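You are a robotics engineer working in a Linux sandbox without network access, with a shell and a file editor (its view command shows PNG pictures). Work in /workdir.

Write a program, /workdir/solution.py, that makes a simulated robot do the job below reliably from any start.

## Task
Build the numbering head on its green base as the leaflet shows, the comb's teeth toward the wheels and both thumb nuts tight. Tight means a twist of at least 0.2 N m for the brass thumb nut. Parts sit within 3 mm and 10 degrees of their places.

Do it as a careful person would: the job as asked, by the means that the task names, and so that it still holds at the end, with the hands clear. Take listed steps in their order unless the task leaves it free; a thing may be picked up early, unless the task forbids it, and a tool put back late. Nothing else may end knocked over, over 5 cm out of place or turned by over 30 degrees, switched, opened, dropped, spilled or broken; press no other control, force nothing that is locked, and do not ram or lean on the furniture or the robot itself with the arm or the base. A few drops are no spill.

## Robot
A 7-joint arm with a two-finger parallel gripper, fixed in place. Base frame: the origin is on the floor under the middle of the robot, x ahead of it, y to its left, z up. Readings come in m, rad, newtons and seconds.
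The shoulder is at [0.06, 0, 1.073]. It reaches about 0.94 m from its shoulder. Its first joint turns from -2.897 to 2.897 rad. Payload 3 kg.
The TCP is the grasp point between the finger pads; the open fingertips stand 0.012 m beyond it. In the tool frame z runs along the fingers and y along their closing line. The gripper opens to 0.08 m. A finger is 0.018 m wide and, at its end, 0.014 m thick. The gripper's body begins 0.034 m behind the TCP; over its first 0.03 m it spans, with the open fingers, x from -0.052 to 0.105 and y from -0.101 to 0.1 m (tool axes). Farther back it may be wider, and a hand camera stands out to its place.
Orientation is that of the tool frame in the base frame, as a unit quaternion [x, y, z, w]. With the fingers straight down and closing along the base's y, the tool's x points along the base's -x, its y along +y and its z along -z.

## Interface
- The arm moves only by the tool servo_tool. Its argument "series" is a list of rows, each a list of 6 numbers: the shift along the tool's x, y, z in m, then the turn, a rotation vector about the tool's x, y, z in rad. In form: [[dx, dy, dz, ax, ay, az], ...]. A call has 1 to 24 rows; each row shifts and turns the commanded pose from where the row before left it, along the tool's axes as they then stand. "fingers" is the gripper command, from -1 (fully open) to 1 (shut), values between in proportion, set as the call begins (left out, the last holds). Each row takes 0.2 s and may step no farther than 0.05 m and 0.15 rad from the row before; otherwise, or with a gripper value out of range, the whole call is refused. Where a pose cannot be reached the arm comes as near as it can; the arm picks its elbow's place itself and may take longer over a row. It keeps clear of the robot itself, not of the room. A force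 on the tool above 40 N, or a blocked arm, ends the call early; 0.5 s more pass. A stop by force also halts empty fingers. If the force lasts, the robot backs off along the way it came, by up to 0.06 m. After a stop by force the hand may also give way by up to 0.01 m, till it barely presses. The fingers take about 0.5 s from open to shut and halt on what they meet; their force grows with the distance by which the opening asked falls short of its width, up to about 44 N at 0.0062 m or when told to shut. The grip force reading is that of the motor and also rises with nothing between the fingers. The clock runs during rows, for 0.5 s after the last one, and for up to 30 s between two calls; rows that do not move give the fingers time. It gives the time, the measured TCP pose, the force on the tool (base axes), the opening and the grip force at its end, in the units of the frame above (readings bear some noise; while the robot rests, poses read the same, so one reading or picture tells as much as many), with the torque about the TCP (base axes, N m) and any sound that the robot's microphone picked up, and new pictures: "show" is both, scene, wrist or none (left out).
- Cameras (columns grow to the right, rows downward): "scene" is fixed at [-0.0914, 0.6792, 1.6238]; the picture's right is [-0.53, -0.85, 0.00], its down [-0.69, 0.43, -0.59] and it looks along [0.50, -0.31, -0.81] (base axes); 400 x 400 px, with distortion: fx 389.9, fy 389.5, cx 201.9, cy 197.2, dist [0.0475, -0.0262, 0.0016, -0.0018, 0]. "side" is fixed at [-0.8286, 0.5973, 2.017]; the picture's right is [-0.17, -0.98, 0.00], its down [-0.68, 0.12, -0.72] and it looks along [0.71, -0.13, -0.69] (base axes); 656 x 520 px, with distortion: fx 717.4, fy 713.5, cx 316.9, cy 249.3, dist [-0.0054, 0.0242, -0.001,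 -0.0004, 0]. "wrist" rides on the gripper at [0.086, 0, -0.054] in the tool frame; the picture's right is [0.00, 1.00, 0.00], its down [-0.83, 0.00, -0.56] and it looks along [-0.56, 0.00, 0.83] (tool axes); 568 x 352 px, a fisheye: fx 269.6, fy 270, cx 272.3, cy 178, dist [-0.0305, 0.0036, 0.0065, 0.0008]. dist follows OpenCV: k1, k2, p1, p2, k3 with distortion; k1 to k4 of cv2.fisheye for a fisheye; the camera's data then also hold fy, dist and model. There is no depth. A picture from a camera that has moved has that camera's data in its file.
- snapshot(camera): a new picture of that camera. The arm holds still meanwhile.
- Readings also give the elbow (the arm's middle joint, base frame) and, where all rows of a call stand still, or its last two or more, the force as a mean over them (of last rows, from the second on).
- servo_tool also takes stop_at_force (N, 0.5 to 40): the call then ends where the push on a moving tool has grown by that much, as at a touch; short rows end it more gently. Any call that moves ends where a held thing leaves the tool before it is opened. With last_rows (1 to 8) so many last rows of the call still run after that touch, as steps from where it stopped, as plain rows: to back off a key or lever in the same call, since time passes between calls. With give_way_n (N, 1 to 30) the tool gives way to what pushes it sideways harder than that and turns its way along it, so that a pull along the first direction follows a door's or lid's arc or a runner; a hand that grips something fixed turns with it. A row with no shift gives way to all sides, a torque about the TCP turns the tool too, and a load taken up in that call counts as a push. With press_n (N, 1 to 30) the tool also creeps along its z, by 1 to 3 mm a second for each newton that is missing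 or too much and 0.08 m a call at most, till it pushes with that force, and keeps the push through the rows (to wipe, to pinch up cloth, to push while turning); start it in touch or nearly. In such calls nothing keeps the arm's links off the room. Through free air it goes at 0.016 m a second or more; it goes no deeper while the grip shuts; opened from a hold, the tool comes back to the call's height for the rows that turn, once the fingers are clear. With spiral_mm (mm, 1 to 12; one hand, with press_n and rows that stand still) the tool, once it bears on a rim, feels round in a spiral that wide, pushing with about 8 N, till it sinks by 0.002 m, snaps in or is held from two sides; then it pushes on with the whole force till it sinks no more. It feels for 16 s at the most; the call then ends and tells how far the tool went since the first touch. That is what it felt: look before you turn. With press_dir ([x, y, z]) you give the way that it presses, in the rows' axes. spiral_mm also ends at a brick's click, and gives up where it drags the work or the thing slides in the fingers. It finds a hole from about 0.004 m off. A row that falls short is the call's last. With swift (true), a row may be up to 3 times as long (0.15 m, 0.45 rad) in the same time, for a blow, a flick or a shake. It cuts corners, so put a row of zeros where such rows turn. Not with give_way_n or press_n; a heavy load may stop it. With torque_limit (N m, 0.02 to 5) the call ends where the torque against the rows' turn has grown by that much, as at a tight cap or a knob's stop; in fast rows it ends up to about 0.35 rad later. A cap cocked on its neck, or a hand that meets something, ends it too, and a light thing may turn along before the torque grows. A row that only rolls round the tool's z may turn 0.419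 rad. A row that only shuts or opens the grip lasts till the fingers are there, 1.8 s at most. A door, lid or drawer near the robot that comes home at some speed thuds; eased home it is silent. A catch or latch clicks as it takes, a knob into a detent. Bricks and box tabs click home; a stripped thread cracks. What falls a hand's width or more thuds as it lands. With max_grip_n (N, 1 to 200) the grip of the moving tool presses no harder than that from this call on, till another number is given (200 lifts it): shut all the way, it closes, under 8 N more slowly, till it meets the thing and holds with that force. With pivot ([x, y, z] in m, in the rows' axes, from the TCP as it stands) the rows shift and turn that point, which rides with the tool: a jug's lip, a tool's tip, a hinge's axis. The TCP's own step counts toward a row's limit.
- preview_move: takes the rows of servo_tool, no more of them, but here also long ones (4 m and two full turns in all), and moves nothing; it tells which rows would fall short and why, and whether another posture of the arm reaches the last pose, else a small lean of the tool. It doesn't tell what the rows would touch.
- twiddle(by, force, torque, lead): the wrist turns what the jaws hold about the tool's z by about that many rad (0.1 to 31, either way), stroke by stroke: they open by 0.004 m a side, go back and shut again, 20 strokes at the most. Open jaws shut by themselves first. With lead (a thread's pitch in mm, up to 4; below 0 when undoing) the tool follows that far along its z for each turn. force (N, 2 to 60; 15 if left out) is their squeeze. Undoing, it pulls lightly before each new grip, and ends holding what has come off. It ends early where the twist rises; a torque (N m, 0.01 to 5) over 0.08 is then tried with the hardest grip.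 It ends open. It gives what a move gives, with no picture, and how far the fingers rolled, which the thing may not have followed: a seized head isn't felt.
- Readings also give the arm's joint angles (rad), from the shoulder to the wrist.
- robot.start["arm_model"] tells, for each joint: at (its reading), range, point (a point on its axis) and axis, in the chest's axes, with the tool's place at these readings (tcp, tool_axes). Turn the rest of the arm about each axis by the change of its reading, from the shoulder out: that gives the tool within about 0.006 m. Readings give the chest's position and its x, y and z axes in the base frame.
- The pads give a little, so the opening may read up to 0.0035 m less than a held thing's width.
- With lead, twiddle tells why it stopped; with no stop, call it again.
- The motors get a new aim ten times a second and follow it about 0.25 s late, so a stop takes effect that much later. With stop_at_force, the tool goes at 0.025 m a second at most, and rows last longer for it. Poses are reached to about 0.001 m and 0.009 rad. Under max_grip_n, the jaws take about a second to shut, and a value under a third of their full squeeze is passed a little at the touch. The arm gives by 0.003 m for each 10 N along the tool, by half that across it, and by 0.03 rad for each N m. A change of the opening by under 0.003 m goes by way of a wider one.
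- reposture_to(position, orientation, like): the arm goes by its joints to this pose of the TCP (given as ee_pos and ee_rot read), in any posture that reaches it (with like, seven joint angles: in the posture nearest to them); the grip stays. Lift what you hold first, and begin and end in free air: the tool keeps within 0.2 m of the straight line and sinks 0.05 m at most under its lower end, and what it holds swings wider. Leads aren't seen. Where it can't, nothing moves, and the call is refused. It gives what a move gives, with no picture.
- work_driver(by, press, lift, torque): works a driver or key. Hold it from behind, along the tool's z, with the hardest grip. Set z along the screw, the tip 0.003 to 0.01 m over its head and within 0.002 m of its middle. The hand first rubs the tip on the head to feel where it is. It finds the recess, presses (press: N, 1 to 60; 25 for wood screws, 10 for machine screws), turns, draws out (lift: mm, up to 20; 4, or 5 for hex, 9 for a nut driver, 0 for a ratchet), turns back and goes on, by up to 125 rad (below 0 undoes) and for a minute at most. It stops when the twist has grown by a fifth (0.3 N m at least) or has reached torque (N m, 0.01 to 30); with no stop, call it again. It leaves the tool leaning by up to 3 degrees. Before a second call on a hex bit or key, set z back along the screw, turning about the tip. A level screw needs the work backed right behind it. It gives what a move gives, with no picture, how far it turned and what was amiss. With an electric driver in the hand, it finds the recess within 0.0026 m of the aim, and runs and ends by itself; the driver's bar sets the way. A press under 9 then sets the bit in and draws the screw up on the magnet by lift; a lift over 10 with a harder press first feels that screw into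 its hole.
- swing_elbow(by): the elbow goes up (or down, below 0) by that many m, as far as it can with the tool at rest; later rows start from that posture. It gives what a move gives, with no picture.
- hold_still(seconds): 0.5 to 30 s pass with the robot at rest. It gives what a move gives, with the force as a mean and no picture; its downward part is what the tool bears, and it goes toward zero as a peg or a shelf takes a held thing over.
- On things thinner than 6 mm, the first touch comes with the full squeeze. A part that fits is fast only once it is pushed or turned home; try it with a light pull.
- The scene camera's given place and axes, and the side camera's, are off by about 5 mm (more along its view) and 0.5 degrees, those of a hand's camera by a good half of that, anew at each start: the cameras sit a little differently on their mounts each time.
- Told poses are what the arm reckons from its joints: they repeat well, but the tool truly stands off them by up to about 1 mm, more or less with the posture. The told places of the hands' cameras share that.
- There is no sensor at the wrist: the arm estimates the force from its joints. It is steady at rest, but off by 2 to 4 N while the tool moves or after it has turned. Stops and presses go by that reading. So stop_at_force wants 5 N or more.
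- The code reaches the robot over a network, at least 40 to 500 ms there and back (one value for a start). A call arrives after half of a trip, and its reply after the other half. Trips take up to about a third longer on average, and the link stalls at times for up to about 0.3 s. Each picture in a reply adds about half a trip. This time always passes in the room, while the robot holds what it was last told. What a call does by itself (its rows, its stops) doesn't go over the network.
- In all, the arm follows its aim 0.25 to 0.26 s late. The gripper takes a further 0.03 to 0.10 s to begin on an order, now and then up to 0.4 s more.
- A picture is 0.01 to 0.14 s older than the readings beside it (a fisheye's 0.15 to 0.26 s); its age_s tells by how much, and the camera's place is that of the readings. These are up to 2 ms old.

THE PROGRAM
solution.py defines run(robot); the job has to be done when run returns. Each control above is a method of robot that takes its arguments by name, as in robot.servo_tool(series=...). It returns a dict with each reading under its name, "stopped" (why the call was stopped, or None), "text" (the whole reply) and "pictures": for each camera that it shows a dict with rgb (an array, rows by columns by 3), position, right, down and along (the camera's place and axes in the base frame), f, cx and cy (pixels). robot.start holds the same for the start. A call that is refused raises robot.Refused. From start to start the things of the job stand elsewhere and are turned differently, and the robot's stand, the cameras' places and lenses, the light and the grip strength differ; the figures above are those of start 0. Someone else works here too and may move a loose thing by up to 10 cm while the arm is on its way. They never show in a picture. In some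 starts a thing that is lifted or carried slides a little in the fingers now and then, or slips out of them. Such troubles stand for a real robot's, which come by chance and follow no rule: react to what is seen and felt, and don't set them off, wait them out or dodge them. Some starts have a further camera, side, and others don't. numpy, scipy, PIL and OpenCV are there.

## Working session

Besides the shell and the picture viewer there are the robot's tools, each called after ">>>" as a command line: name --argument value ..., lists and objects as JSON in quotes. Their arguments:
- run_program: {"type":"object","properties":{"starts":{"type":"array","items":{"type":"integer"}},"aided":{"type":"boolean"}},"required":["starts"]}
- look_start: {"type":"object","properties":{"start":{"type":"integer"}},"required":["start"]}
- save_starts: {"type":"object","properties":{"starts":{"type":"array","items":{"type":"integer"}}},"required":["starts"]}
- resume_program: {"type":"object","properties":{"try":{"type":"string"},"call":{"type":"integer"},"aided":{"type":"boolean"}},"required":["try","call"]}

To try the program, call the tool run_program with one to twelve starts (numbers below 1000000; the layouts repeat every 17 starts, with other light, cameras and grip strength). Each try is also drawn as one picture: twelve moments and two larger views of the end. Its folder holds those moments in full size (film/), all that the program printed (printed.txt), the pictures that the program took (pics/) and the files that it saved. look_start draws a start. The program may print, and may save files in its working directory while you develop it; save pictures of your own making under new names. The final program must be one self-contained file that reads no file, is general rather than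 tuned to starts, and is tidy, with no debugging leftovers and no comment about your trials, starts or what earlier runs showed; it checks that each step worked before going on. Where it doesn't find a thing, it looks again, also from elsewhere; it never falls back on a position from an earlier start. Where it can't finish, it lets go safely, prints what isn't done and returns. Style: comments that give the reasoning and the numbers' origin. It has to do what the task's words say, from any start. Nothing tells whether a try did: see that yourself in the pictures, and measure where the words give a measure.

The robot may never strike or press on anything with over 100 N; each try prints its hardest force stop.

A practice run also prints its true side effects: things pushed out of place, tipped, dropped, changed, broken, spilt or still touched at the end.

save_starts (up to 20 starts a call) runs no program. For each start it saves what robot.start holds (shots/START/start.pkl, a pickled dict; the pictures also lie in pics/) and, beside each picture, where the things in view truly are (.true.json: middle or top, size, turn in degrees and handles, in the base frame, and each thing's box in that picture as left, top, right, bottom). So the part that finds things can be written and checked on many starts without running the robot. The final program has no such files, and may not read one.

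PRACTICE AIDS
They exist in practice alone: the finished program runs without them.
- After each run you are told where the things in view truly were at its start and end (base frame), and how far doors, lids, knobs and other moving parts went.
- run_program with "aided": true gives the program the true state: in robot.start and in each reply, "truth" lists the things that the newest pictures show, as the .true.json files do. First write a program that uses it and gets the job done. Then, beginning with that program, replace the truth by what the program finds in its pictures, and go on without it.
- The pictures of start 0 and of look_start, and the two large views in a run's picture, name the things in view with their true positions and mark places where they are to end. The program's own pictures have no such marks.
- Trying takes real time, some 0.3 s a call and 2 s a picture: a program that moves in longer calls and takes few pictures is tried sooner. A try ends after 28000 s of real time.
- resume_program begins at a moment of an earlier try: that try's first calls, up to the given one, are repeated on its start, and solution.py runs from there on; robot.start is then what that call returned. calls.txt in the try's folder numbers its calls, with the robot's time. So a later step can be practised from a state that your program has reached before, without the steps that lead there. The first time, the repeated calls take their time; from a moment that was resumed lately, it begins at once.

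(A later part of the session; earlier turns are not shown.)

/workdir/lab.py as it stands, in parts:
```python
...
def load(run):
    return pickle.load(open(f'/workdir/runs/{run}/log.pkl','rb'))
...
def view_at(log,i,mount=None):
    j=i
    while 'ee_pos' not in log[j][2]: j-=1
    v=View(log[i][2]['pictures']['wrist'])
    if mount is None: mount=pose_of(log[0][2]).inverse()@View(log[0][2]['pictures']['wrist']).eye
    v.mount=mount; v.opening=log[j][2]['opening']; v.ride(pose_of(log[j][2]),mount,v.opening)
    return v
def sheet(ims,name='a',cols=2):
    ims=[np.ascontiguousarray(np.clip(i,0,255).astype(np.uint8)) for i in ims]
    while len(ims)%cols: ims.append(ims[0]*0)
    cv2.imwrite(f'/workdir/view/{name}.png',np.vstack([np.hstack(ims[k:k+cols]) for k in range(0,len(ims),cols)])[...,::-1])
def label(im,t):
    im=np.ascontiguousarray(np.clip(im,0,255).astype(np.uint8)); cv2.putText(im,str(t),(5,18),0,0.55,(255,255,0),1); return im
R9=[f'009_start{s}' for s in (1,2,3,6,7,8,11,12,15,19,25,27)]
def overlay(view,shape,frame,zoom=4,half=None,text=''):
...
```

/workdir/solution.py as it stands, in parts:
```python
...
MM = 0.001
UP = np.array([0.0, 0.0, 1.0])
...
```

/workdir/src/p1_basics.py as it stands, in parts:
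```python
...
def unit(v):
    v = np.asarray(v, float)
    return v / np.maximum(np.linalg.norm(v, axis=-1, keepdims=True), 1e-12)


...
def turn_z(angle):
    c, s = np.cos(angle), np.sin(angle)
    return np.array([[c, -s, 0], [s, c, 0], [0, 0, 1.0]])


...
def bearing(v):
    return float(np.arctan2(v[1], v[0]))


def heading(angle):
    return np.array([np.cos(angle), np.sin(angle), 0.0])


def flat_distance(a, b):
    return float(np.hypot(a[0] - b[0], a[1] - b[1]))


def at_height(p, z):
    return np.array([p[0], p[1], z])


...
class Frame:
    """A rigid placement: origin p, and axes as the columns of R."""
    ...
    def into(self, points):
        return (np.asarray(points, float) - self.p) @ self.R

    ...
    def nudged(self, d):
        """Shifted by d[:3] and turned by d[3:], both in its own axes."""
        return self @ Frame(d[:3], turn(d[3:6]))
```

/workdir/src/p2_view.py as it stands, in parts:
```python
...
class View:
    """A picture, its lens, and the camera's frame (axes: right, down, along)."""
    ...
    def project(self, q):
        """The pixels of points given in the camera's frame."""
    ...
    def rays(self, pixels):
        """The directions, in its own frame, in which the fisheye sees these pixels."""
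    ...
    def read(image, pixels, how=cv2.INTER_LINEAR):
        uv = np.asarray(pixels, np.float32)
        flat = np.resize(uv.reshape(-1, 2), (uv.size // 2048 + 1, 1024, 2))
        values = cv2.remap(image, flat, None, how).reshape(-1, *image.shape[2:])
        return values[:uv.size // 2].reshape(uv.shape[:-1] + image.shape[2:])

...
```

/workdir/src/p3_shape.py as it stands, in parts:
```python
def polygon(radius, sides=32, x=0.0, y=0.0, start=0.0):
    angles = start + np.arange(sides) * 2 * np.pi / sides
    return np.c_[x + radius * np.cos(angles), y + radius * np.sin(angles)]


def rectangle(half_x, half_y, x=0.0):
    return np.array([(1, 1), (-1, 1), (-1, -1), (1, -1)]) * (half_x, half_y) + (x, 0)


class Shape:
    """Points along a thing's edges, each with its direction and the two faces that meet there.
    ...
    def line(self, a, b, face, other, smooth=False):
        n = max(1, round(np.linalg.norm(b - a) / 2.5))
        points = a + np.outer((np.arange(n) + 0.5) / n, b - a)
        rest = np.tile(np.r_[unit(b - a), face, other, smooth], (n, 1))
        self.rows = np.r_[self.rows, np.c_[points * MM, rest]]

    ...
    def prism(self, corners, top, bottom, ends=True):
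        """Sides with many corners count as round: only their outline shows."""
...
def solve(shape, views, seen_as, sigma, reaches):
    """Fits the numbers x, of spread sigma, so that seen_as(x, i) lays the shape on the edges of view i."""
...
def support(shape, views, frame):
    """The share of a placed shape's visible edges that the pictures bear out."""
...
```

View /workdir/view/a.png

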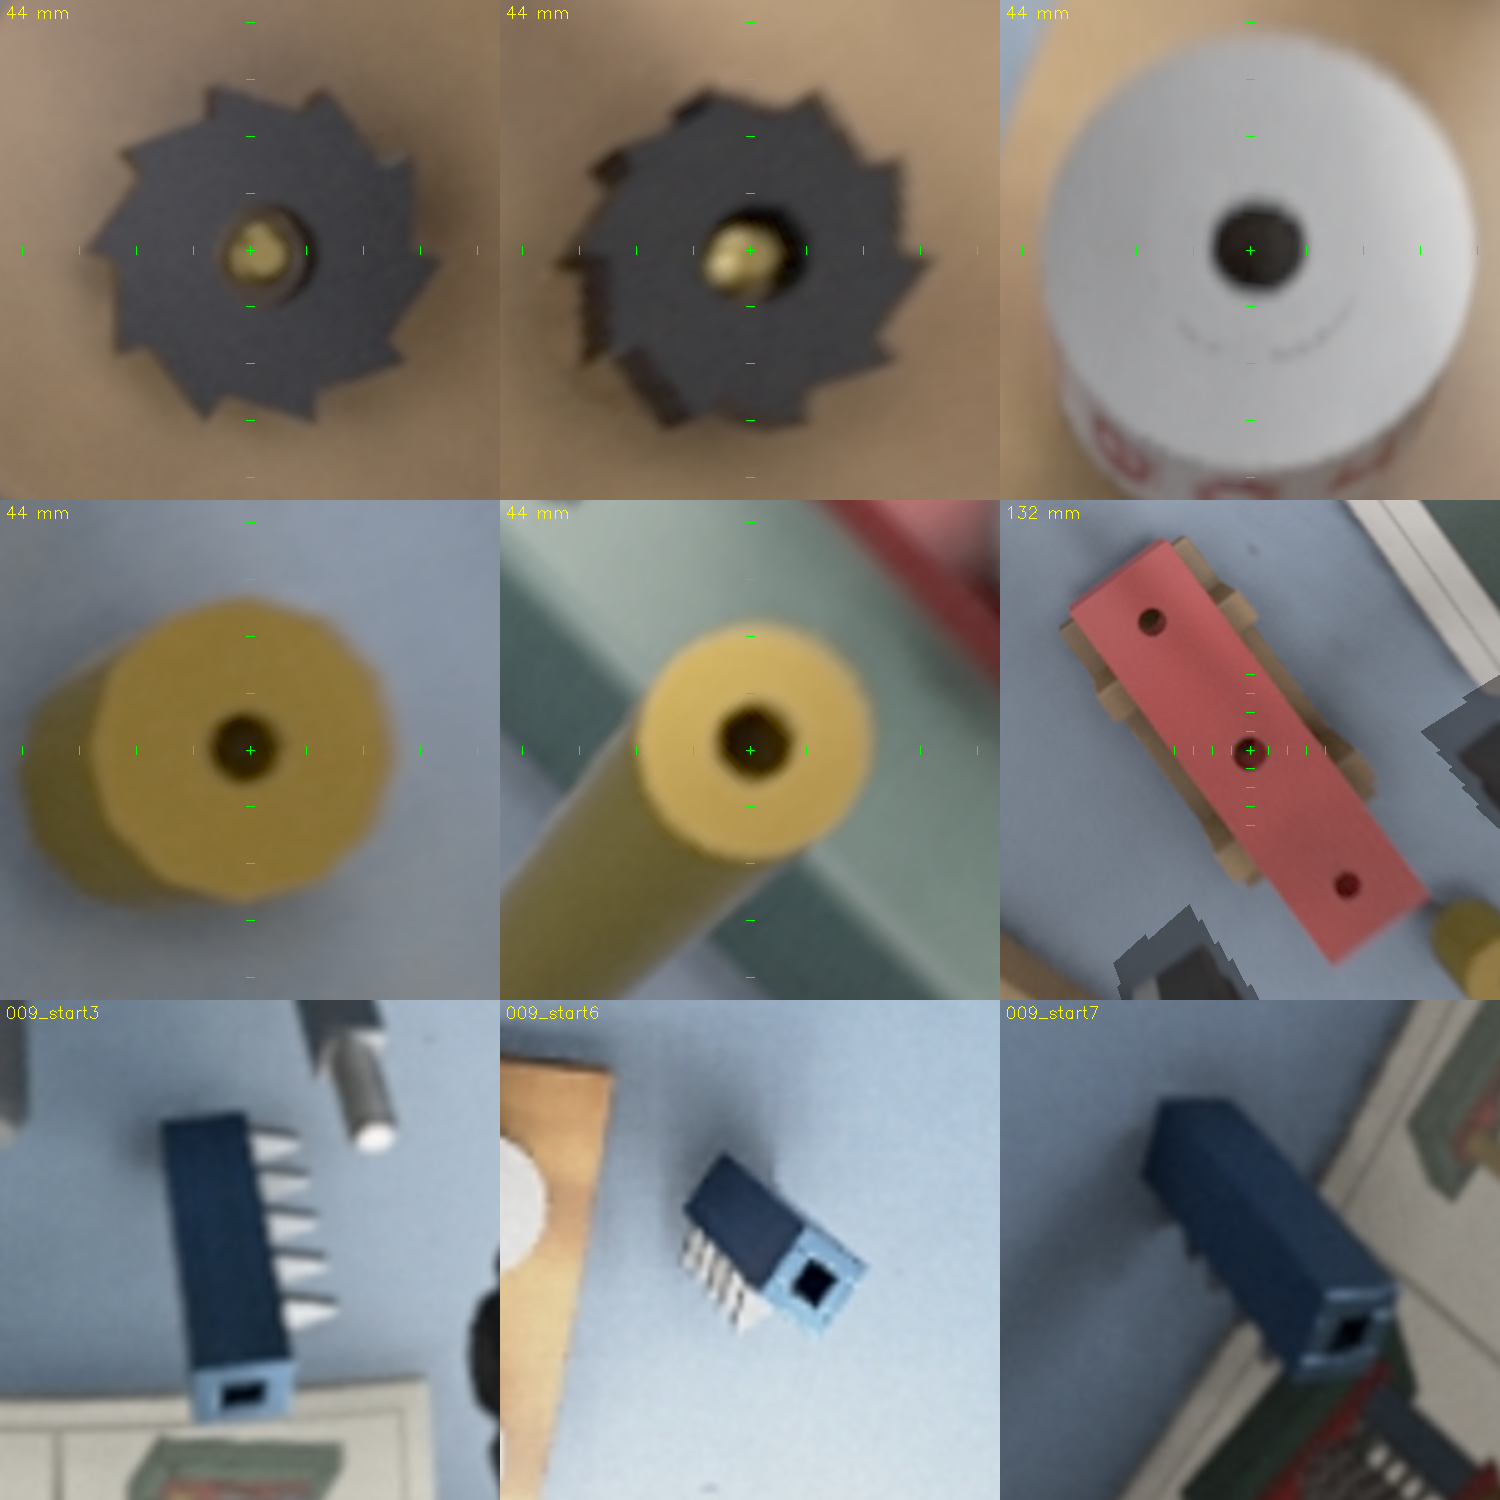

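```bash
cd /workdir; cat > src/p5_parts.py <<'E'


class Kind:
    """What is known of one sort of part: measures in mm from the middle of its top face."""

    def __init__(self, name, outline, height, holes, rests, repeats):
        self.name, self.outline, self.height, self.rests = name, outline, height * MM, rests * MM
        self.repeats = repeats      # how often its outline repeats in a full turn; 0 for round
        self.radius = np.linalg.norm(outline, axis=1).max() * MM
        self.shape = Shape().prism(outline, 0, -height)
        for hole in holes:
            self.shape.rim(hole)
        middles = np.r_[outline, (outline + np.roll(outline, 1, 0)) / 2]
        self.face = np.c_[0.75 * middles, np.zeros(len(middles))] * MM

    def spins(self):
        """Turns about its axis that are about 3 mm apart at its rim."""
        return np.arange(0, 2 * np.pi / self.repeats, 3 * MM / self.radius) if self.repeats else [0.0]


SAW = np.hstack([polygon(15.5, 10), polygon(12.9, 10, start=0.11)]).reshape(-1, 2)
RATCHET = Kind("black ratchet", SAW, 4, [polygon(4.4, 12)], 25, 10)
STEEL = Kind("steel wheel", polygon(19), 8, [polygon(4.4, 12)], 29, 0)
BRASS = Kind("brass wheel", polygon(19), 8, [polygon(4.4, 12)], 29, 0)
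SLEEVE = Kind("sleeve", polygon(10, 24), 70, [polygon(3.4, 12)], 70, 0)
COMB = Kind("comb", rectangle(10, 10), 70, [rectangle(4.4, 4.4)], 70, 4)
PLATE = Kind("top plate", rectangle(58, 16), 6, [polygon(4.4, 12), polygon(3.6, 12, 43), polygon(3.6, 12, -43)], 22, 2)
NUT = Kind("thumb nut", polygon(13.2, 24), 14, [polygon(3.1, 12)], 14, 0)


def top_grid(frame, half_x, half_y, cell):
    """Points that cover a level rectangle around a frame, as a picture's rows and columns."""
    x, y = np.meshgrid(np.arange(-half_x, half_x, cell), np.arange(-half_y, half_y, cell))
    return frame.out(np.dstack([x, y, 0 * x]))


def edge_field(views, grid):
    """How clearly and which way edges run in the grid's plane, with their angles doubled.

    Edges that aren't in that plane fall apart from view to view and average out."""
    field, count = 0, 0
    for view in views:
        colours, seen = view.colours(grid)
        gx, gy = (cv2.Scharr(colours, -1, dx, 1 - dx) / 32 for dx in (1, 0))
        xx, yy, xy = (cv2.GaussianBlur((a * b).sum(2), (0, 0), 0.7) for a, b in ((gx, gx), (gy, gy), (gx, gy)))
        field = field + np.dstack([xx - yy, 2 * xy]) * (seen / (xx + yy + 2 * FAINT ** 2))[..., None]
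        count = count + seen
    return np.float32(field / np.maximum(count, min(len(views), 2))[..., None])


def outline_matches(kind, views, area, half_x, half_y, most):
    """The placements in the area's plane where the kind's top face fits the edges best."""
    cell = 1.5 * MM
    grid = top_grid(area, half_x, half_y, cell)
    field = edge_field(views, grid)
    rows = kind.shape.rows
    rows = rows[rows[:, 8] > 0.5]
    n = int(kind.radius / cell) + 2
    scores = []
    for spin in kind.spins():
        x, y = np.round(rows[:, :3] @ turn_z(spin).T / cell + n).astype(int).T[:2]
        angle = 2 * (np.arctan2(rows[:, 4], rows[:, 3]) + spin)
        stencil = np.zeros((2, 2 * n + 1, 2 * n + 1), np.float32)
        np.add.at(stencil, (slice(None), y, x), -np.array([np.cos(angle), np.sin(angle)]) / len(rows))
        scores.append(sum(cv2.filter2D(field[..., i], -1, stencil[i]) for i in (0, 1)))
    best, spin = np.max(scores, 0), np.array(kind.spins())[np.argmax(scores, 0)]
    peaks = np.argwhere((best > 0.2) & (best == cv2.dilate(best, np.ones((15, 15)))))
    peaks = sorted(map(tuple, peaks), key=lambda at: -best[at])[:most]
    return [(Frame(grid[at], area.R @ turn_z(spin[at])), best[at]) for at in peaks]
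E
cat > c3.py <<'E'
exec(open('/workdir/lab.py').read())
cal=pickle.load(open('cal9.pkl','rb'))
KN={'ratchet':RATCHET,'steel':STEEL,'letter':BRASS,'sleeve':SLEEVE,'comb':COMB,'plate':PLATE,'nut':NUT}
def kind_of(t): return [k for n,k in KN.items() if n in t['name']][0]
def true_frame(t):
    k=kind_of(t); y=np.radians(t['yaw']); c=np.array(t['centre'])+UP*k.height/2
    if k is COMB: c=c-0.006*heading(y)
    return Frame(c,turn_z(y))
def all_truth(log):
    T={}
    for _,_,r in log:
        for t in r.get('truth',[]): T.setdefault((t['name'],tuple(np.round(t['centre'],2))),t)
    out=[]
    for t in T.values():
        if all(flat_distance(t['centre'],u['centre'])>0.01 for u in out): out.append(t)
    return out
if __name__=='__main__':
  rows=[]
  for r in R9:
    log,notes=load(r); M=Frame(*cal[r][2:]); B=Frame(*cal[r][:2]); views=[view_at(log,n[0],M) for n in notes]
    T=all_truth(log); V=views[1:4]; t0=time.time(); line=r
    for kind in (RATCHET,STEEL,SLEEVE,COMB,PLATE,NUT):
        area=Frame(B.p+UP*(kind.rests-0.03),B.R)
        good,bad=[],[]
        for f,sc in outline_matches(kind,V,area,0.5,0.35,14 if kind.rests in (.025,.029) else 8):
            g=fit(kind.shape,V,f,[.002,.002,.001,0,0,.1*bool(kind.repeats)],(3,2,1.5)); su=support(kind.shape,V,g)
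            m=[t for t in T if np.linalg.norm(true_frame(t).p-g.p)<0.005 and (kind_of(t) is kind or (kind is STEEL and kind_of(t) is BRASS))]
            cols=[np.median(c[s],0) for c,s in (v.colours(g.out(kind.face)) for v in V) if s.mean()>0.6]
            rows.append((r,kind.name,kind_of(m[0]).name if m else None,sc,su,cols,g.p-true_frame(m[0]).p if m else B.into(g.p)))
            (good if m else bad).append((sc,su))
        good=np.array(good).reshape(-1,2); bad=np.array(bad+[(0,0)])
        line+=' | %s %d %s>%s'%(kind.name[-5:],len(good),good.min(0) if len(good) else '',bad.max(0))
    print(line,'%.1fs'%(time.time()-t0))
  pickle.dump(rows,open('rows.pkl','wb'))
  for k in KN.values():
    e=np.array([x[6] for x in rows if x[2]==k.name])*1e3; print(k.name,e.mean(0),e.std(0))
E
python3 c3.py
```

```text
009_start1 | tchet 5 [0.49 0.41]>[0.27 0.25] | wheel 6 [0.75 0.57]>[0.49 0.34] | leeve 1 [0.75 0.83]>[0.56 0.35] | comb 1 [0.52 0.7 ]>[0.49 0.4 ] | plate 1 [0.8  0.69]>[0.57 0.47] | b nut 2 [0.56 0.56]>[0.5  0.32] 2.7s
009_start2 | tchet 5 [0.41 0.43]>[0.29 0.26] | wheel 6 [0.79 0.64]>[0.44 0.31] | leeve 1 [0.75 0.78]>[0.56 0.39] | comb 1 [0.58 0.64]>[0.49 0.44] | plate 1 [0.74 0.63]>[0.57 0.47] | b nut 2 [0.57 0.52]>[0.47 0.31] 2.4s
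009_start3 | tchet 5 [0.44 0.36]>[0.27 0.21] | wheel 6 [0.7  0.57]>[0.46 0.29] | leeve 1 [0.7  0.86]>[0.4  0.49] | comb 1 [0.36 0.7 ]>[0.47 0.52] | plate 1 [0.76 0.66]>[0.52 0.46] | b nut 2 [0.51 0.62]>[0.53 0.32] 2.4s
009_start6 | tchet 5 [0.43 0.42]>[0.29 0.26] | wheel 6 [0.72 0.58]>[0.47 0.3 ] | leeve 1 [0.64 0.86]>[0.57 0.46] | comb 1 [0.64 0.57]>[0.37 0.38] | plate 1 [0.76 0.62]>[0.58 0.43] | b nut 2 [0.75 0.68]>[0.5  0.36] 2.4s
009_start7 | tchet 5 [0.47 0.38]>[0.29 0.26] | wheel 6 [0.74 0.6 ]>[0.51 0.28] | leeve 1 [0.74 0.8 ]>[0.42 0.2 ] | comb 1 [0.25 0.57]>[0.48 0.4 ] | plate 1 [0.76 0.64]>[0.54 0.48] | b nut 2 [0.64 0.67]>[0.54 0.29] 2.2s
009_start8 | tchet 5 [0.45 0.43]>[0.28 0.3 ] | wheel 6 [0.79 0.71]>[0.44 0.32] | leeve 1 [0.69 0.88]>[0.54 0.35] | comb 1 [0.56 0.67]>[0.44 0.4 ] | plate 1 [0.81 0.67]>[0.56 0.49] | b nut 2 [0.69 0.71]>[0.47 0.31] 2.2s
009_start11 | tchet 5 [0.45 0.35]>[0.34 0.26] | wheel 6 [0.63 0.44]>[0.58 0.33] | leeve 1 [0.68 0.7 ]>[0.6  0.36] | comb 1 [0.63 0.52]>[0.43 0.38] | plate 1 [0.76 0.5 ]>[0.55 0.4 ] | b nut 2 [0.77 0.61]>[0.55 0.33] 2.2s
009_start12 | tchet 5 [0.48 0.45]>[0.3  0.28] | wheel 6 [0.77 0.65]>[0.44 0.3 ] | leeve 1 [0.7  0.86]>[0.55 0.33] | comb 1 [0.62 0.63]>[0.46 0.4 ] | plate 1 [0.8  0.67]>[0.57 0.49] | b nut 2 [0.69 0.69]>[0.45 0.32] 2.3s
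009_start15 | tchet 5 [0.44 0.43]>[0.31 0.28] | wheel 6 [0.77 0.67]>[0.42 0.31] | leeve 1 [0.67 0.87]>[0.56 0.43] | comb 1 [0.59 0.76]>[0.47 0.5 ] | plate 1 [0.79 0.67]>[0.54 0.48] | b nut 2 [0.71 0.72]>[0.48 0.32] 2.3s
009_start19 | tchet 5 [0.44 0.4 ]>[0.29 0.26] | wheel 6 [0.76 0.66]>[0.45 0.31] | leeve 1 [0.74 0.85]>[0.62 0.34] | comb 1 [0.65 0.73]>[0.47 0.4 ] | plate 1 [0.78 0.68]>[0.55 0.52] | b nut 2 [0.65 0.63]>[0.5  0.33] 2.4s
009_start25 | tchet 5 [0.5  0.42]>[0.29 0.24] | wheel 6 [0.68 0.57]>[0.49 0.31] | leeve 1 [0.63 0.77]>[0.5  0.34] | comb 1 [0.43 0.6 ]>[0.43 0.4 ] | plate 1 [0.79 0.65]>[0.57 0.5 ] | b nut 2 [0.6  0.65]>[0.49 0.3 ] 2.5s
009_start27 | tchet 5 [0.48 0.36]>[0.29 0.25] | wheel 6 [0.53 0.42]>[0.5  0.31] | leeve 1 [0.6  0.66]>[0.46 0.4 ] | comb 1 [0.49 0.56]>[0.4 0.4] | plate 1 [0.76 0.56]>[0.54 0.42] | b nut 2 [0.72 0.7 ]>[0.44 0.3 ] 2.6s
black ratchet [-0.35 -0.32 -0.57] [0.84 0.58 0.55]
steel wheel [-0.07 -0.24 -0.01] [0.75 0.68 0.57]
brass wheel [ 0.05 -0.45  0.07] [0.95 0.77 0.48]
sleeve [ 0.11 -0.31  0.46] [0.69 0.77 0.54]
comb [-0.17 -0.15  0.01] [0.59 1.01 0.56]
top plate [-0.11 -0.15 -0.28] [0.77 0.48 0.53]
thumb nut [-0.07 -0.47 -0.41] [1.19 0.83 0.68]
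```

```bash
cd /workdir; python3 - <<'E'
import pickle,numpy as np
np.set_printoptions(linewidth=200,suppress=True,precision=2)
rows=pickle.load(open('rows.pkl','rb'))
def feat(cols):
    L=np.log(np.array(cols)+8); return np.c_[L[:,0]-L[:,1],L[:,1]-L[:,2],np.array(cols).max(1)]
for k in sorted({x[2] for x in rows if x[2]}):
    F=np.concatenate([feat(x[5]) for x in rows if x[2]==k]); Fm=np.array([feat(x[5]).mean(0) for x in rows if x[2]==k])
    print(k,'single',F.min(0),F.max(0),'mean',Fm.min(0),Fm.max(0))
for k in sorted({x[1] for x in rows}):
    bad=sorted([x for x in rows if x[1]==k and not x[2] and x[5]],key=lambda x:-x[4])[:5]
    for x in bad: print(k,x[0],'%.2f %.2f'%x[3:5],feat(x[5]).mean(0),x[6])
E
```

```text
black ratchet single [-0.08 -0.1  22.38] [ 0.28  0.25 68.78] mean [-0.04 -0.04 23.75] [ 0.19  0.13 60.46]
brass wheel single [ -0.     0.14 103.06] [  0.32   0.96 255.  ] mean [  0.07   0.43 128.73] [  0.26   0.89 244.97]
comb single [-0.35 -0.27 82.52] [ -0.01   0.03 255.  ] mean [-0.33 -0.25 96.13] [ -0.04   0.01 235.51]
sleeve single [ -0.08   0.04 105.32] [  0.33   0.91 255.  ] mean [ -0.02   0.11 132.57] [  0.31   0.79 254.51]
steel wheel single [-0.09 -0.13 96.88] [  0.11   0.08 255.  ] mean [ -0.08  -0.09 126.87] [  0.08   0.06 249.29]
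thumb nut single [ 0.    0.18 62.65] [  0.34   0.94 251.51] mean [ 0.14  0.36 80.86] [  0.31   0.9  214.76]
top plate single [  0.78  -0.04 120.09] [  1.1    0.11 245.96] mean [  0.89  -0.03 129.95] [  1.06   0.09 222.92]
black ratchet 009_start8 0.26 0.30 [ -0.28   0.01 111.18] [ 0.06  0.04 -0.  ]
black ratchet 009_start12 0.27 0.28 [ -0.21   0.08 124.75] [ 0.06  0.04 -0.  ]
black ratchet 009_start15 0.30 0.28 [-0.02  0.68 91.81] [-0.34 -0.05 -0.  ]
black ratchet 009_start2 0.29 0.26 [ 0.06  0.53 81.69] [-0.38  0.12 -0.  ]
black ratchet 009_start11 0.34 0.26 [  0.13   0.49 135.08] [-0.39  0.07 -0.  ]
comb 009_start3 0.47 0.52 [  0.15   0.31 131.7 ] [0.36 0.1  0.04]
comb 009_start15 0.47 0.50 [  0.     0.16 168.33] [ 0.29 -0.15  0.04]
comb 009_start2 0.49 0.44 [ -0.01   0.21 238.01] [ 0.12 -0.07  0.04]
comb 009_start1 0.49 0.40 [  0.28   0.57 154.61] [0.03 0.11 0.04]
comb 009_start7 0.48 0.40 [  0.2    0.44 150.71] [0.32 0.15 0.04]
sleeve 009_start3 0.37 0.49 [ -0.28  -0.17 124.56] [ 0.05 -0.11  0.04]
sleeve 009_start6 0.57 0.46 [ -0.23  -0.17 159.7 ] [ 0.39 -0.01  0.04]
sleeve 009_start15 0.56 0.43 [ -0.32  -0.25 164.64] [0.19 0.2  0.04]
sleeve 009_start27 0.46 0.40 [ -0.16  -0.1  187.37] [ 0.18 -0.22  0.04]
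sleeve 009_start2 0.56 0.39 [ -0.3   -0.23 109.55] [0.35 0.16 0.04]
steel wheel 009_start1 0.49 0.34 [ 0.34  0.33 72.97] [-0.28  0.15 -0.  ]
steel wheel 009_start11 0.58 0.33 [ 0.23  0.23 97.98] [-0.29  0.15 -0.  ]
steel wheel 009_start8 0.44 0.32 [ 0.18  0.19 54.76] [-0.31  0.1  -0.  ]
steel wheel 009_start27 0.46 0.31 [ 0.24  0.32 78.79] [-0.13  0.17 -0.  ]
steel wheel 009_start19 0.45 0.31 [ 0.23  0.32 64.71] [-0.3  0.1 -0. ]
thumb nut 009_start6 0.50 0.36 [ 0.05  0.12 31.63] [-0.3   0.09 -0.02]
thumb nut 009_start11 0.44 0.33 [  0.25   0.4  183.76] [-0.32  0.09 -0.02]
thumb nut 009_start19 0.37 0.33 [ -0.08   0.04 195.59] [ 0.19 -0.11 -0.02]
thumb nut 009_start3 0.42 0.32 [ 0.12  0.2  42.89] [-0.26  0.12 -0.02]
thumb nut 009_start1 0.46 0.32 [ 0.22  0.2  53.46] [-0.18  0.06 -0.02]
top plate 009_start19 0.53 0.52 [-0.22  0.1  92.83] [ 0.01  0.03 -0.  ]
top plate 009_start25 0.57 0.50 [ -0.16   0.14 121.67] [-0.02  0.03 -0.  ]
top plate 009_start25 0.53 0.50 [  0.71   0.08 151.71] [-0.01 -0.   -0.01]
top plate 009_start8 0.56 0.49 [-0.24  0.03 99.37] [-0.01  0.03 -0.01]
top plate 009_start25 0.57 0.49 [ -0.19   0.16 131.07] [ 0.02  0.03 -0.01]
```

```bash
cd /workdir; cat > c4.py <<'E'
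exec(open('/workdir/c3.py').read().split("if __name__")[0])
import itertools
def printed_points(views):
    sift, marks = cv2.SIFT_create(), []
    for view in views:
        keys, looks = sift.detectAndCompute(np.uint8(view.rgb.mean(2)), np.uint8(view.depth > 1))
        marks.append((view.eye.p, view.rays([k.pt for k in keys]) @ view.eye.R.T, looks))
    points = []
    for (p, u, a), (q, v, b) in itertools.combinations(marks, 2):
        for m, runner_up in cv2.BFMatcher().knnMatch(a, b, k=2):
            s, t = u[m.queryIdx], v[m.trainIdx]
            across = np.cross(s, t)
            if m.distance < 0.8 * runner_up.distance and np.linalg.norm(across) > 0.15:
                far, other, gap = np.linalg.solve(np.c_[s, -t, unit(across)], q - p)
                if min(far, other) > 0.05 and abs(gap) < 2 * MM:
                    points.append(p + far * s)
    return np.array(points)
ims=[]
for r in R9:
    log,notes=load(r); M=Frame(*cal[r][2:]); B=Frame(*cal[r][:2]); views=[view_at(log,n[0],M) for n in notes]
    t0=time.time()
    P=printed_points(views[:4]+views[6:]); P=P[(P[:,2]>0.755)&(np.linalg.norm(B.into(P)[:,:2],axis=1)>0.09)&(np.linalg.norm(P-B.p,axis=1)<0.7)]
    rng=np.random.default_rng(0); best=[]
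    for a,b,c in rng.choice(P,(600,3)):
        n=unit(np.cross(b-a,c-a)); on=P[abs((P-a)@n)<0.003]
        if 0.05<abs(n[2])<0.85 and len(on)>len(best): best=on
    c=best.mean(0); n=np.linalg.svd(best-c)[2][2]; n*=np.sign(n[2])
    x=unit(np.cross(UP,n)); F=Frame(c,np.c_[x,np.cross(n,x),n]); F=F.nudged([0,(0.74-c[2])/F.R[2,1],0,0,0,0]); q=F.into(best)
    print(r,len(P),len(best),'lean %.1f'%np.degrees(np.arccos(n[2])),'dir %.1f'%np.degrees(bearing(n)),'w %.3f'%np.ptp(q[:,0]),np.sort(q[:,0])[[0,2,-3,-1]]*1e3,'h',np.sort(q[:,1])[[0,-3,-1]]*1e3,'base',F.into(at_height(B.p,.74))*1e3,'%.1fs'%(time.time()-t0))
    v=View(log[0][2]['pictures']['scene']); im=label(v.rgb,r)
    for p in v.project(v.eye.into(best)): cv2.circle(im,tuple(p.astype(int).tolist()),1,(0,255,0),-1)
    ims.append(im)
sheet(ims,cols=4)
E
python3 c4.py
```

```text
009_start1 545 360 lean 60.1 dir -136.9 w 0.390 [-121.77 -112.28  264.24  268.41] h [ 17.94 149.29 155.28] base [  -1.38 -108.87  189.59] 0.5s
009_start2 576 376 lean 59.7 dir -132.0 w 0.394 [-211.56 -188.08  182.18  182.44] h [ 18.12 139.45 144.18] base [ 13.95 -73.9  126.4 ] 0.5s
009_start3 445 264 lean 59.6 dir -134.5 w 0.250 [-96.87 -88.2  127.8  153.39] h [ 19.91 149.45 149.45] base [   4.91 -108.71  184.92] 0.4s
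009_start6 526 333 lean 61.4 dir -135.6 w 0.375 [-227.81 -213.05  147.42  147.54] h [ 19.28 138.76 140.9 ] base [ 35.36 -87.87 161.19] 0.4s
009_start7 373 240 lean 59.5 dir 176.8 w 0.296 [-174.85 -169.22  119.93  120.71] h [ 19.78 133.71 135.88] base [  25.85 -106.47  180.95] 0.4s
009_start8 718 484 lean 60.7 dir -137.9 w 0.362 [-202.01 -201.97  159.65  159.73] h [ 17.57 138.21 143.  ] base [ 35.88 -75.84 135.23] 0.5s
009_start11 574 379 lean 59.3 dir -126.0 w 0.293 [-142.43 -142.06  145.21  150.8 ] h [ 16.65 143.4  150.03] base [-16.92 -95.11 160.26] 0.5s
009_start12 699 480 lean 60.3 dir -135.6 w 0.371 [-127.09 -124.31  243.34  243.43] h [ 17.91 148.74 148.74] base [-14.39 -90.53 159.02] 0.5s
009_start15 574 426 lean 59.3 dir -149.1 w 0.333 [-169.09 -168.85  155.04  163.69] h [ 17.57 138.01 143.54] base [ 48.27 -87.11 146.7 ] 0.4s
009_start19 914 737 lean 60.6 dir -132.1 w 0.392 [-222.08 -198.85  170.04  170.1 ] h [ 18.12 143.62 152.73] base [  1.62 -72.5  128.65] 0.5s
009_start25 901 597 lean 60.5 dir -137.7 w 0.383 [-213.96 -202.16  158.72  168.6 ] h [ 17.71 138.36 144.07] base [ 34.31 -76.37 135.05] 0.5s
009_start27 601 340 lean 61.7 dir -138.2 w 0.380 [-105.78 -105.59  273.93  274.53] h [ 17.45 151.84 158.18] base [ -6.56 -85.2  158.09] 0.5s
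```

View /workdir/view/a.png

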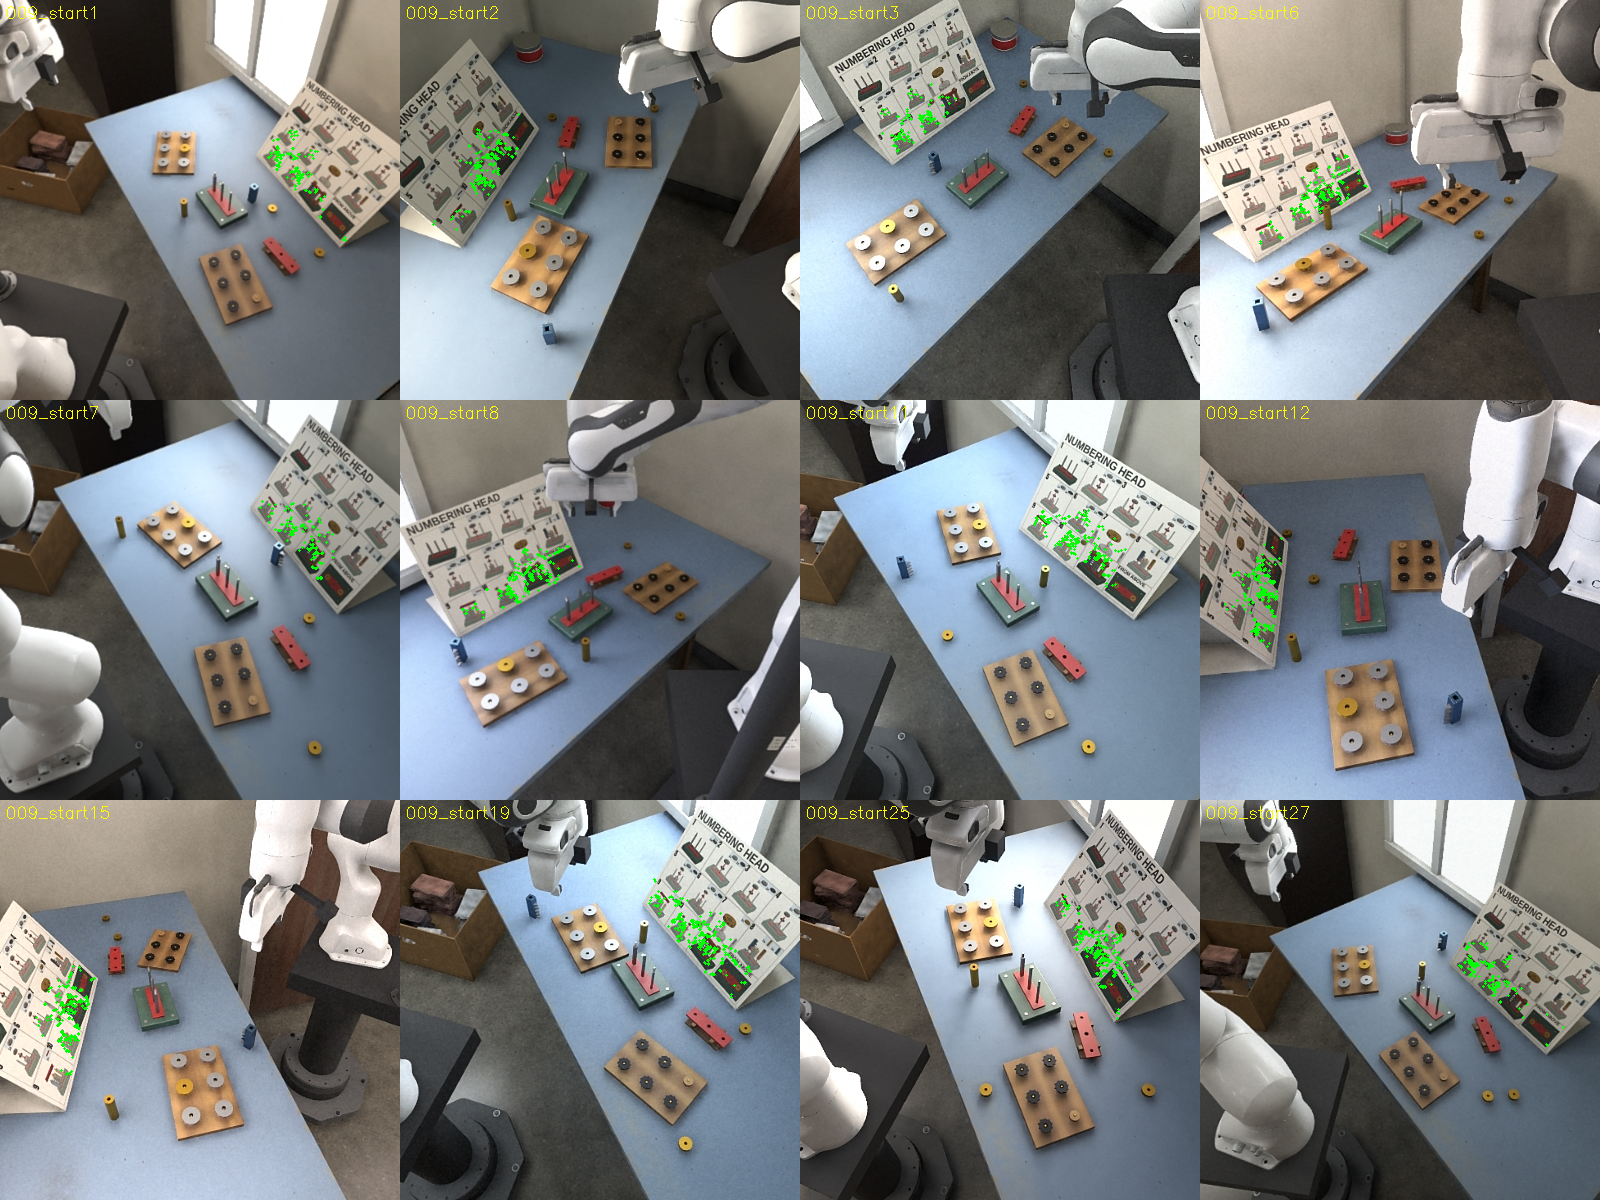

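```bash
cd /workdir; cat > c5.py <<'E'
exec(open('/workdir/c3.py').read().split("if __name__")[0])
D=[]
for r in R9[:8]:
    log,notes=load(r); M=Frame(*cal[r][2:]); B=Frame(*cal[r][:2]); D.append((B,[view_at(log,n[0],M) for n in notes],log))
def scan(name,make,vals,frame=lambda d:d[0],vs=slice(6,11)):
    print(name,' '.join('%g:%.2f'%(x,np.mean([support(make(x),d[1][vs],frame(d)) for d in D])) for x in vals))
scan('sq',lambda h:Shape().prism(rectangle(h,h,43),66,8,ends=False),np.arange(3.2,5.3,.2))
scan('sqx',lambda x:Shape().prism(rectangle(4,4,x),66,8,ends=False),np.arange(42,44.1,.25))
scan('sqtop',lambda z:Shape().rim(rectangle(4,4,43),z),np.arange(66,72,.5))
scan('round',lambda h:Shape().prism(polygon(h,16,-43),66,8,ends=False),np.arange(2.6,3.5,.1))
scan('mid',lambda h:Shape().prism(polygon(h,16),66,8,ends=False),np.arange(3.6,4.5,.1))
scan('bolt',lambda h:Shape().rim(polygon(h,12,60,36),-3.9).rim(polygon(h,12,-60,-36),-3.9),np.arange(3.6,4.7,.1))
scan('boltz',lambda z:Shape().rim(polygon(4.1,12,60,36),z).rim(polygon(4.1,12,-60,-36),z),np.arange(-5,-2,.3))
scan('pl',lambda h:Shape().rim(rectangle(h,15.9)),np.arange(57.2,58.5,.2))
scan('pw',lambda h:Shape().rim(rectangle(57.8,h)),np.arange(15.4,16.5,.1))
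scan('plb',lambda z:Shape().prism(rectangle(57.8,15.9),0,z),np.arange(-7,-2,.5))
def comb(d):
    f=true_frame([t for t in all_truth(d[2]) if 'comb' in t['name']][0]); return fit(COMB.shape,d[1][1:],f,[.002,.002,.001,0,0,.05],(3,2,1.5,1.5))
CF={id(d[0]):comb(d) for d in D}
def teeth(z0,w,l):
    s=Shape()
    for z in z0-12*np.arange(5):
        for y in (-w,w): s.line(np.array([10,y,z]),np.array([l,0,z]),heading(.5),heading(-.5))
    return s
cf=lambda d:CF[id(d[0])]
scan('tz',lambda z:teeth(z,4,22),np.arange(-24,-14,1.),cf,slice(1,11))
scan('tw',lambda w:teeth(-19,w,22),np.arange(2,9,1.),cf,slice(1,11))
scan('tl',lambda l:teeth(-19,4,l),np.arange(19,28,1.),cf,slice(1,11))
ims=[]
for d in D[:8]:
    v=min(d[1],key=lambda v:np.linalg.norm(v.eye.p-cf(d).p)+ (0 if v.colours(cf(d).out([[0,0,0],[0,0,-.06]]))[1].all() else 1)); ims.append(overlay(v,teeth(-19,4,22),cf(d),5,40))
sheet(ims,cols=4)
for d in D[:3]:
    T=all_truth(d[2]); c=np.mean([t['centre'] for t in T if 'wheel' in t['name']],0); y=np.radians([t['yaw'] for t in T if 'steel' in t['name']][0])
    print([ (z,round(float(np.linalg.norm(edge_field(d[1][1:6],top_grid(Frame(at_height(c,.74+z*MM),turn_z(y)),.13,.1,.001)),axis=2).__pow__(4).mean()*1e3),1)) for z in range(4,18,2)])
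E
python3 c5.py
```

```text
sq 3.2:0.28 3.4:0.39 3.6:0.53 3.8:0.63 4:0.65 4.2:0.58 4.4:0.45 4.6:0.32 4.8:0.24 5:0.18 5.2:0.16
sqx 42:0.43 42.25:0.50 42.5:0.57 42.75:0.62 43:0.65 43.25:0.64 43.5:0.58 43.75:0.51 44:0.44
sqtop 66:0.16 66.5:0.16 67:0.17 67.5:0.16 68:0.17 68.5:0.21 69:0.26 69.5:0.31 70:0.34 70.5:0.33 71:0.29 71.5:0.24
round 2.6:0.49 2.7:0.54 2.8:0.58 2.9:0.62 3:0.64 3.1:0.65 3.2:0.64 3.3:0.61 3.4:0.56
mid 3.6:0.57 3.7:0.64 3.8:0.69 3.9:0.73 4:0.76 4.1:0.76 4.2:0.75 4.3:0.71 4.4:0.66
bolt 3.6:0.59 3.7:0.63 3.8:0.66 3.9:0.69 4:0.70 4.1:0.70 4.2:0.69 4.3:0.66 4.4:0.63 4.5:0.58 4.6:0.54
boltz -5:0.59 -4.7:0.64 -4.4:0.67 -4.1:0.69 -3.8:0.70 -3.5:0.69 -3.2:0.67 -2.9:0.64 -2.6:0.60 -2.3:0.55
pl 57.2:0.72 57.4:0.73 57.6:0.74 57.8:0.74 58:0.73 58.2:0.71 58.4:0.69
pw 15.4:0.69 15.5:0.73 15.6:0.75 15.7:0.76 15.8:0.75 15.9:0.74 16:0.71 16.1:0.67 16.2:0.62 16.3:0.56 16.4:0.51
plb -7:0.63 -6.5:0.64 -6:0.65 -5.5:0.66 -5:0.66 -4.5:0.66 -4:0.66 -3.5:0.67 -3:0.68 -2.5:0.69
tz -24:0.22 -23:0.24 -22:0.25 -21:0.25 -20:0.26 -19:0.26 -18:0.24 -17:0.21 -16:0.18 -15:0.16
tw 2:0.21 3:0.23 4:0.26 5:0.27 6:0.28 7:0.28 8:0.28
tl 19:0.20 20:0.23 21:0.25 22:0.26 23:0.25 24:0.25 25:0.24 26:0.23 27:0.22
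[(4, 47.5), (6, 51.4), (8, 56.7), (10, 61.0), (12, 60.8), (14, 54.7), (16, 46.2)]
[(4, 55.2), (6, 59.1), (8, 62.1), (10, 66.6), (12, 70.7), (14, 69.1), (16, 63.3)]
[(4, 45.1), (6, 46.7), (8, 49.3), (10, 53.3), (12, 55.8), (14, 54.0), (16, 49.6)]
```

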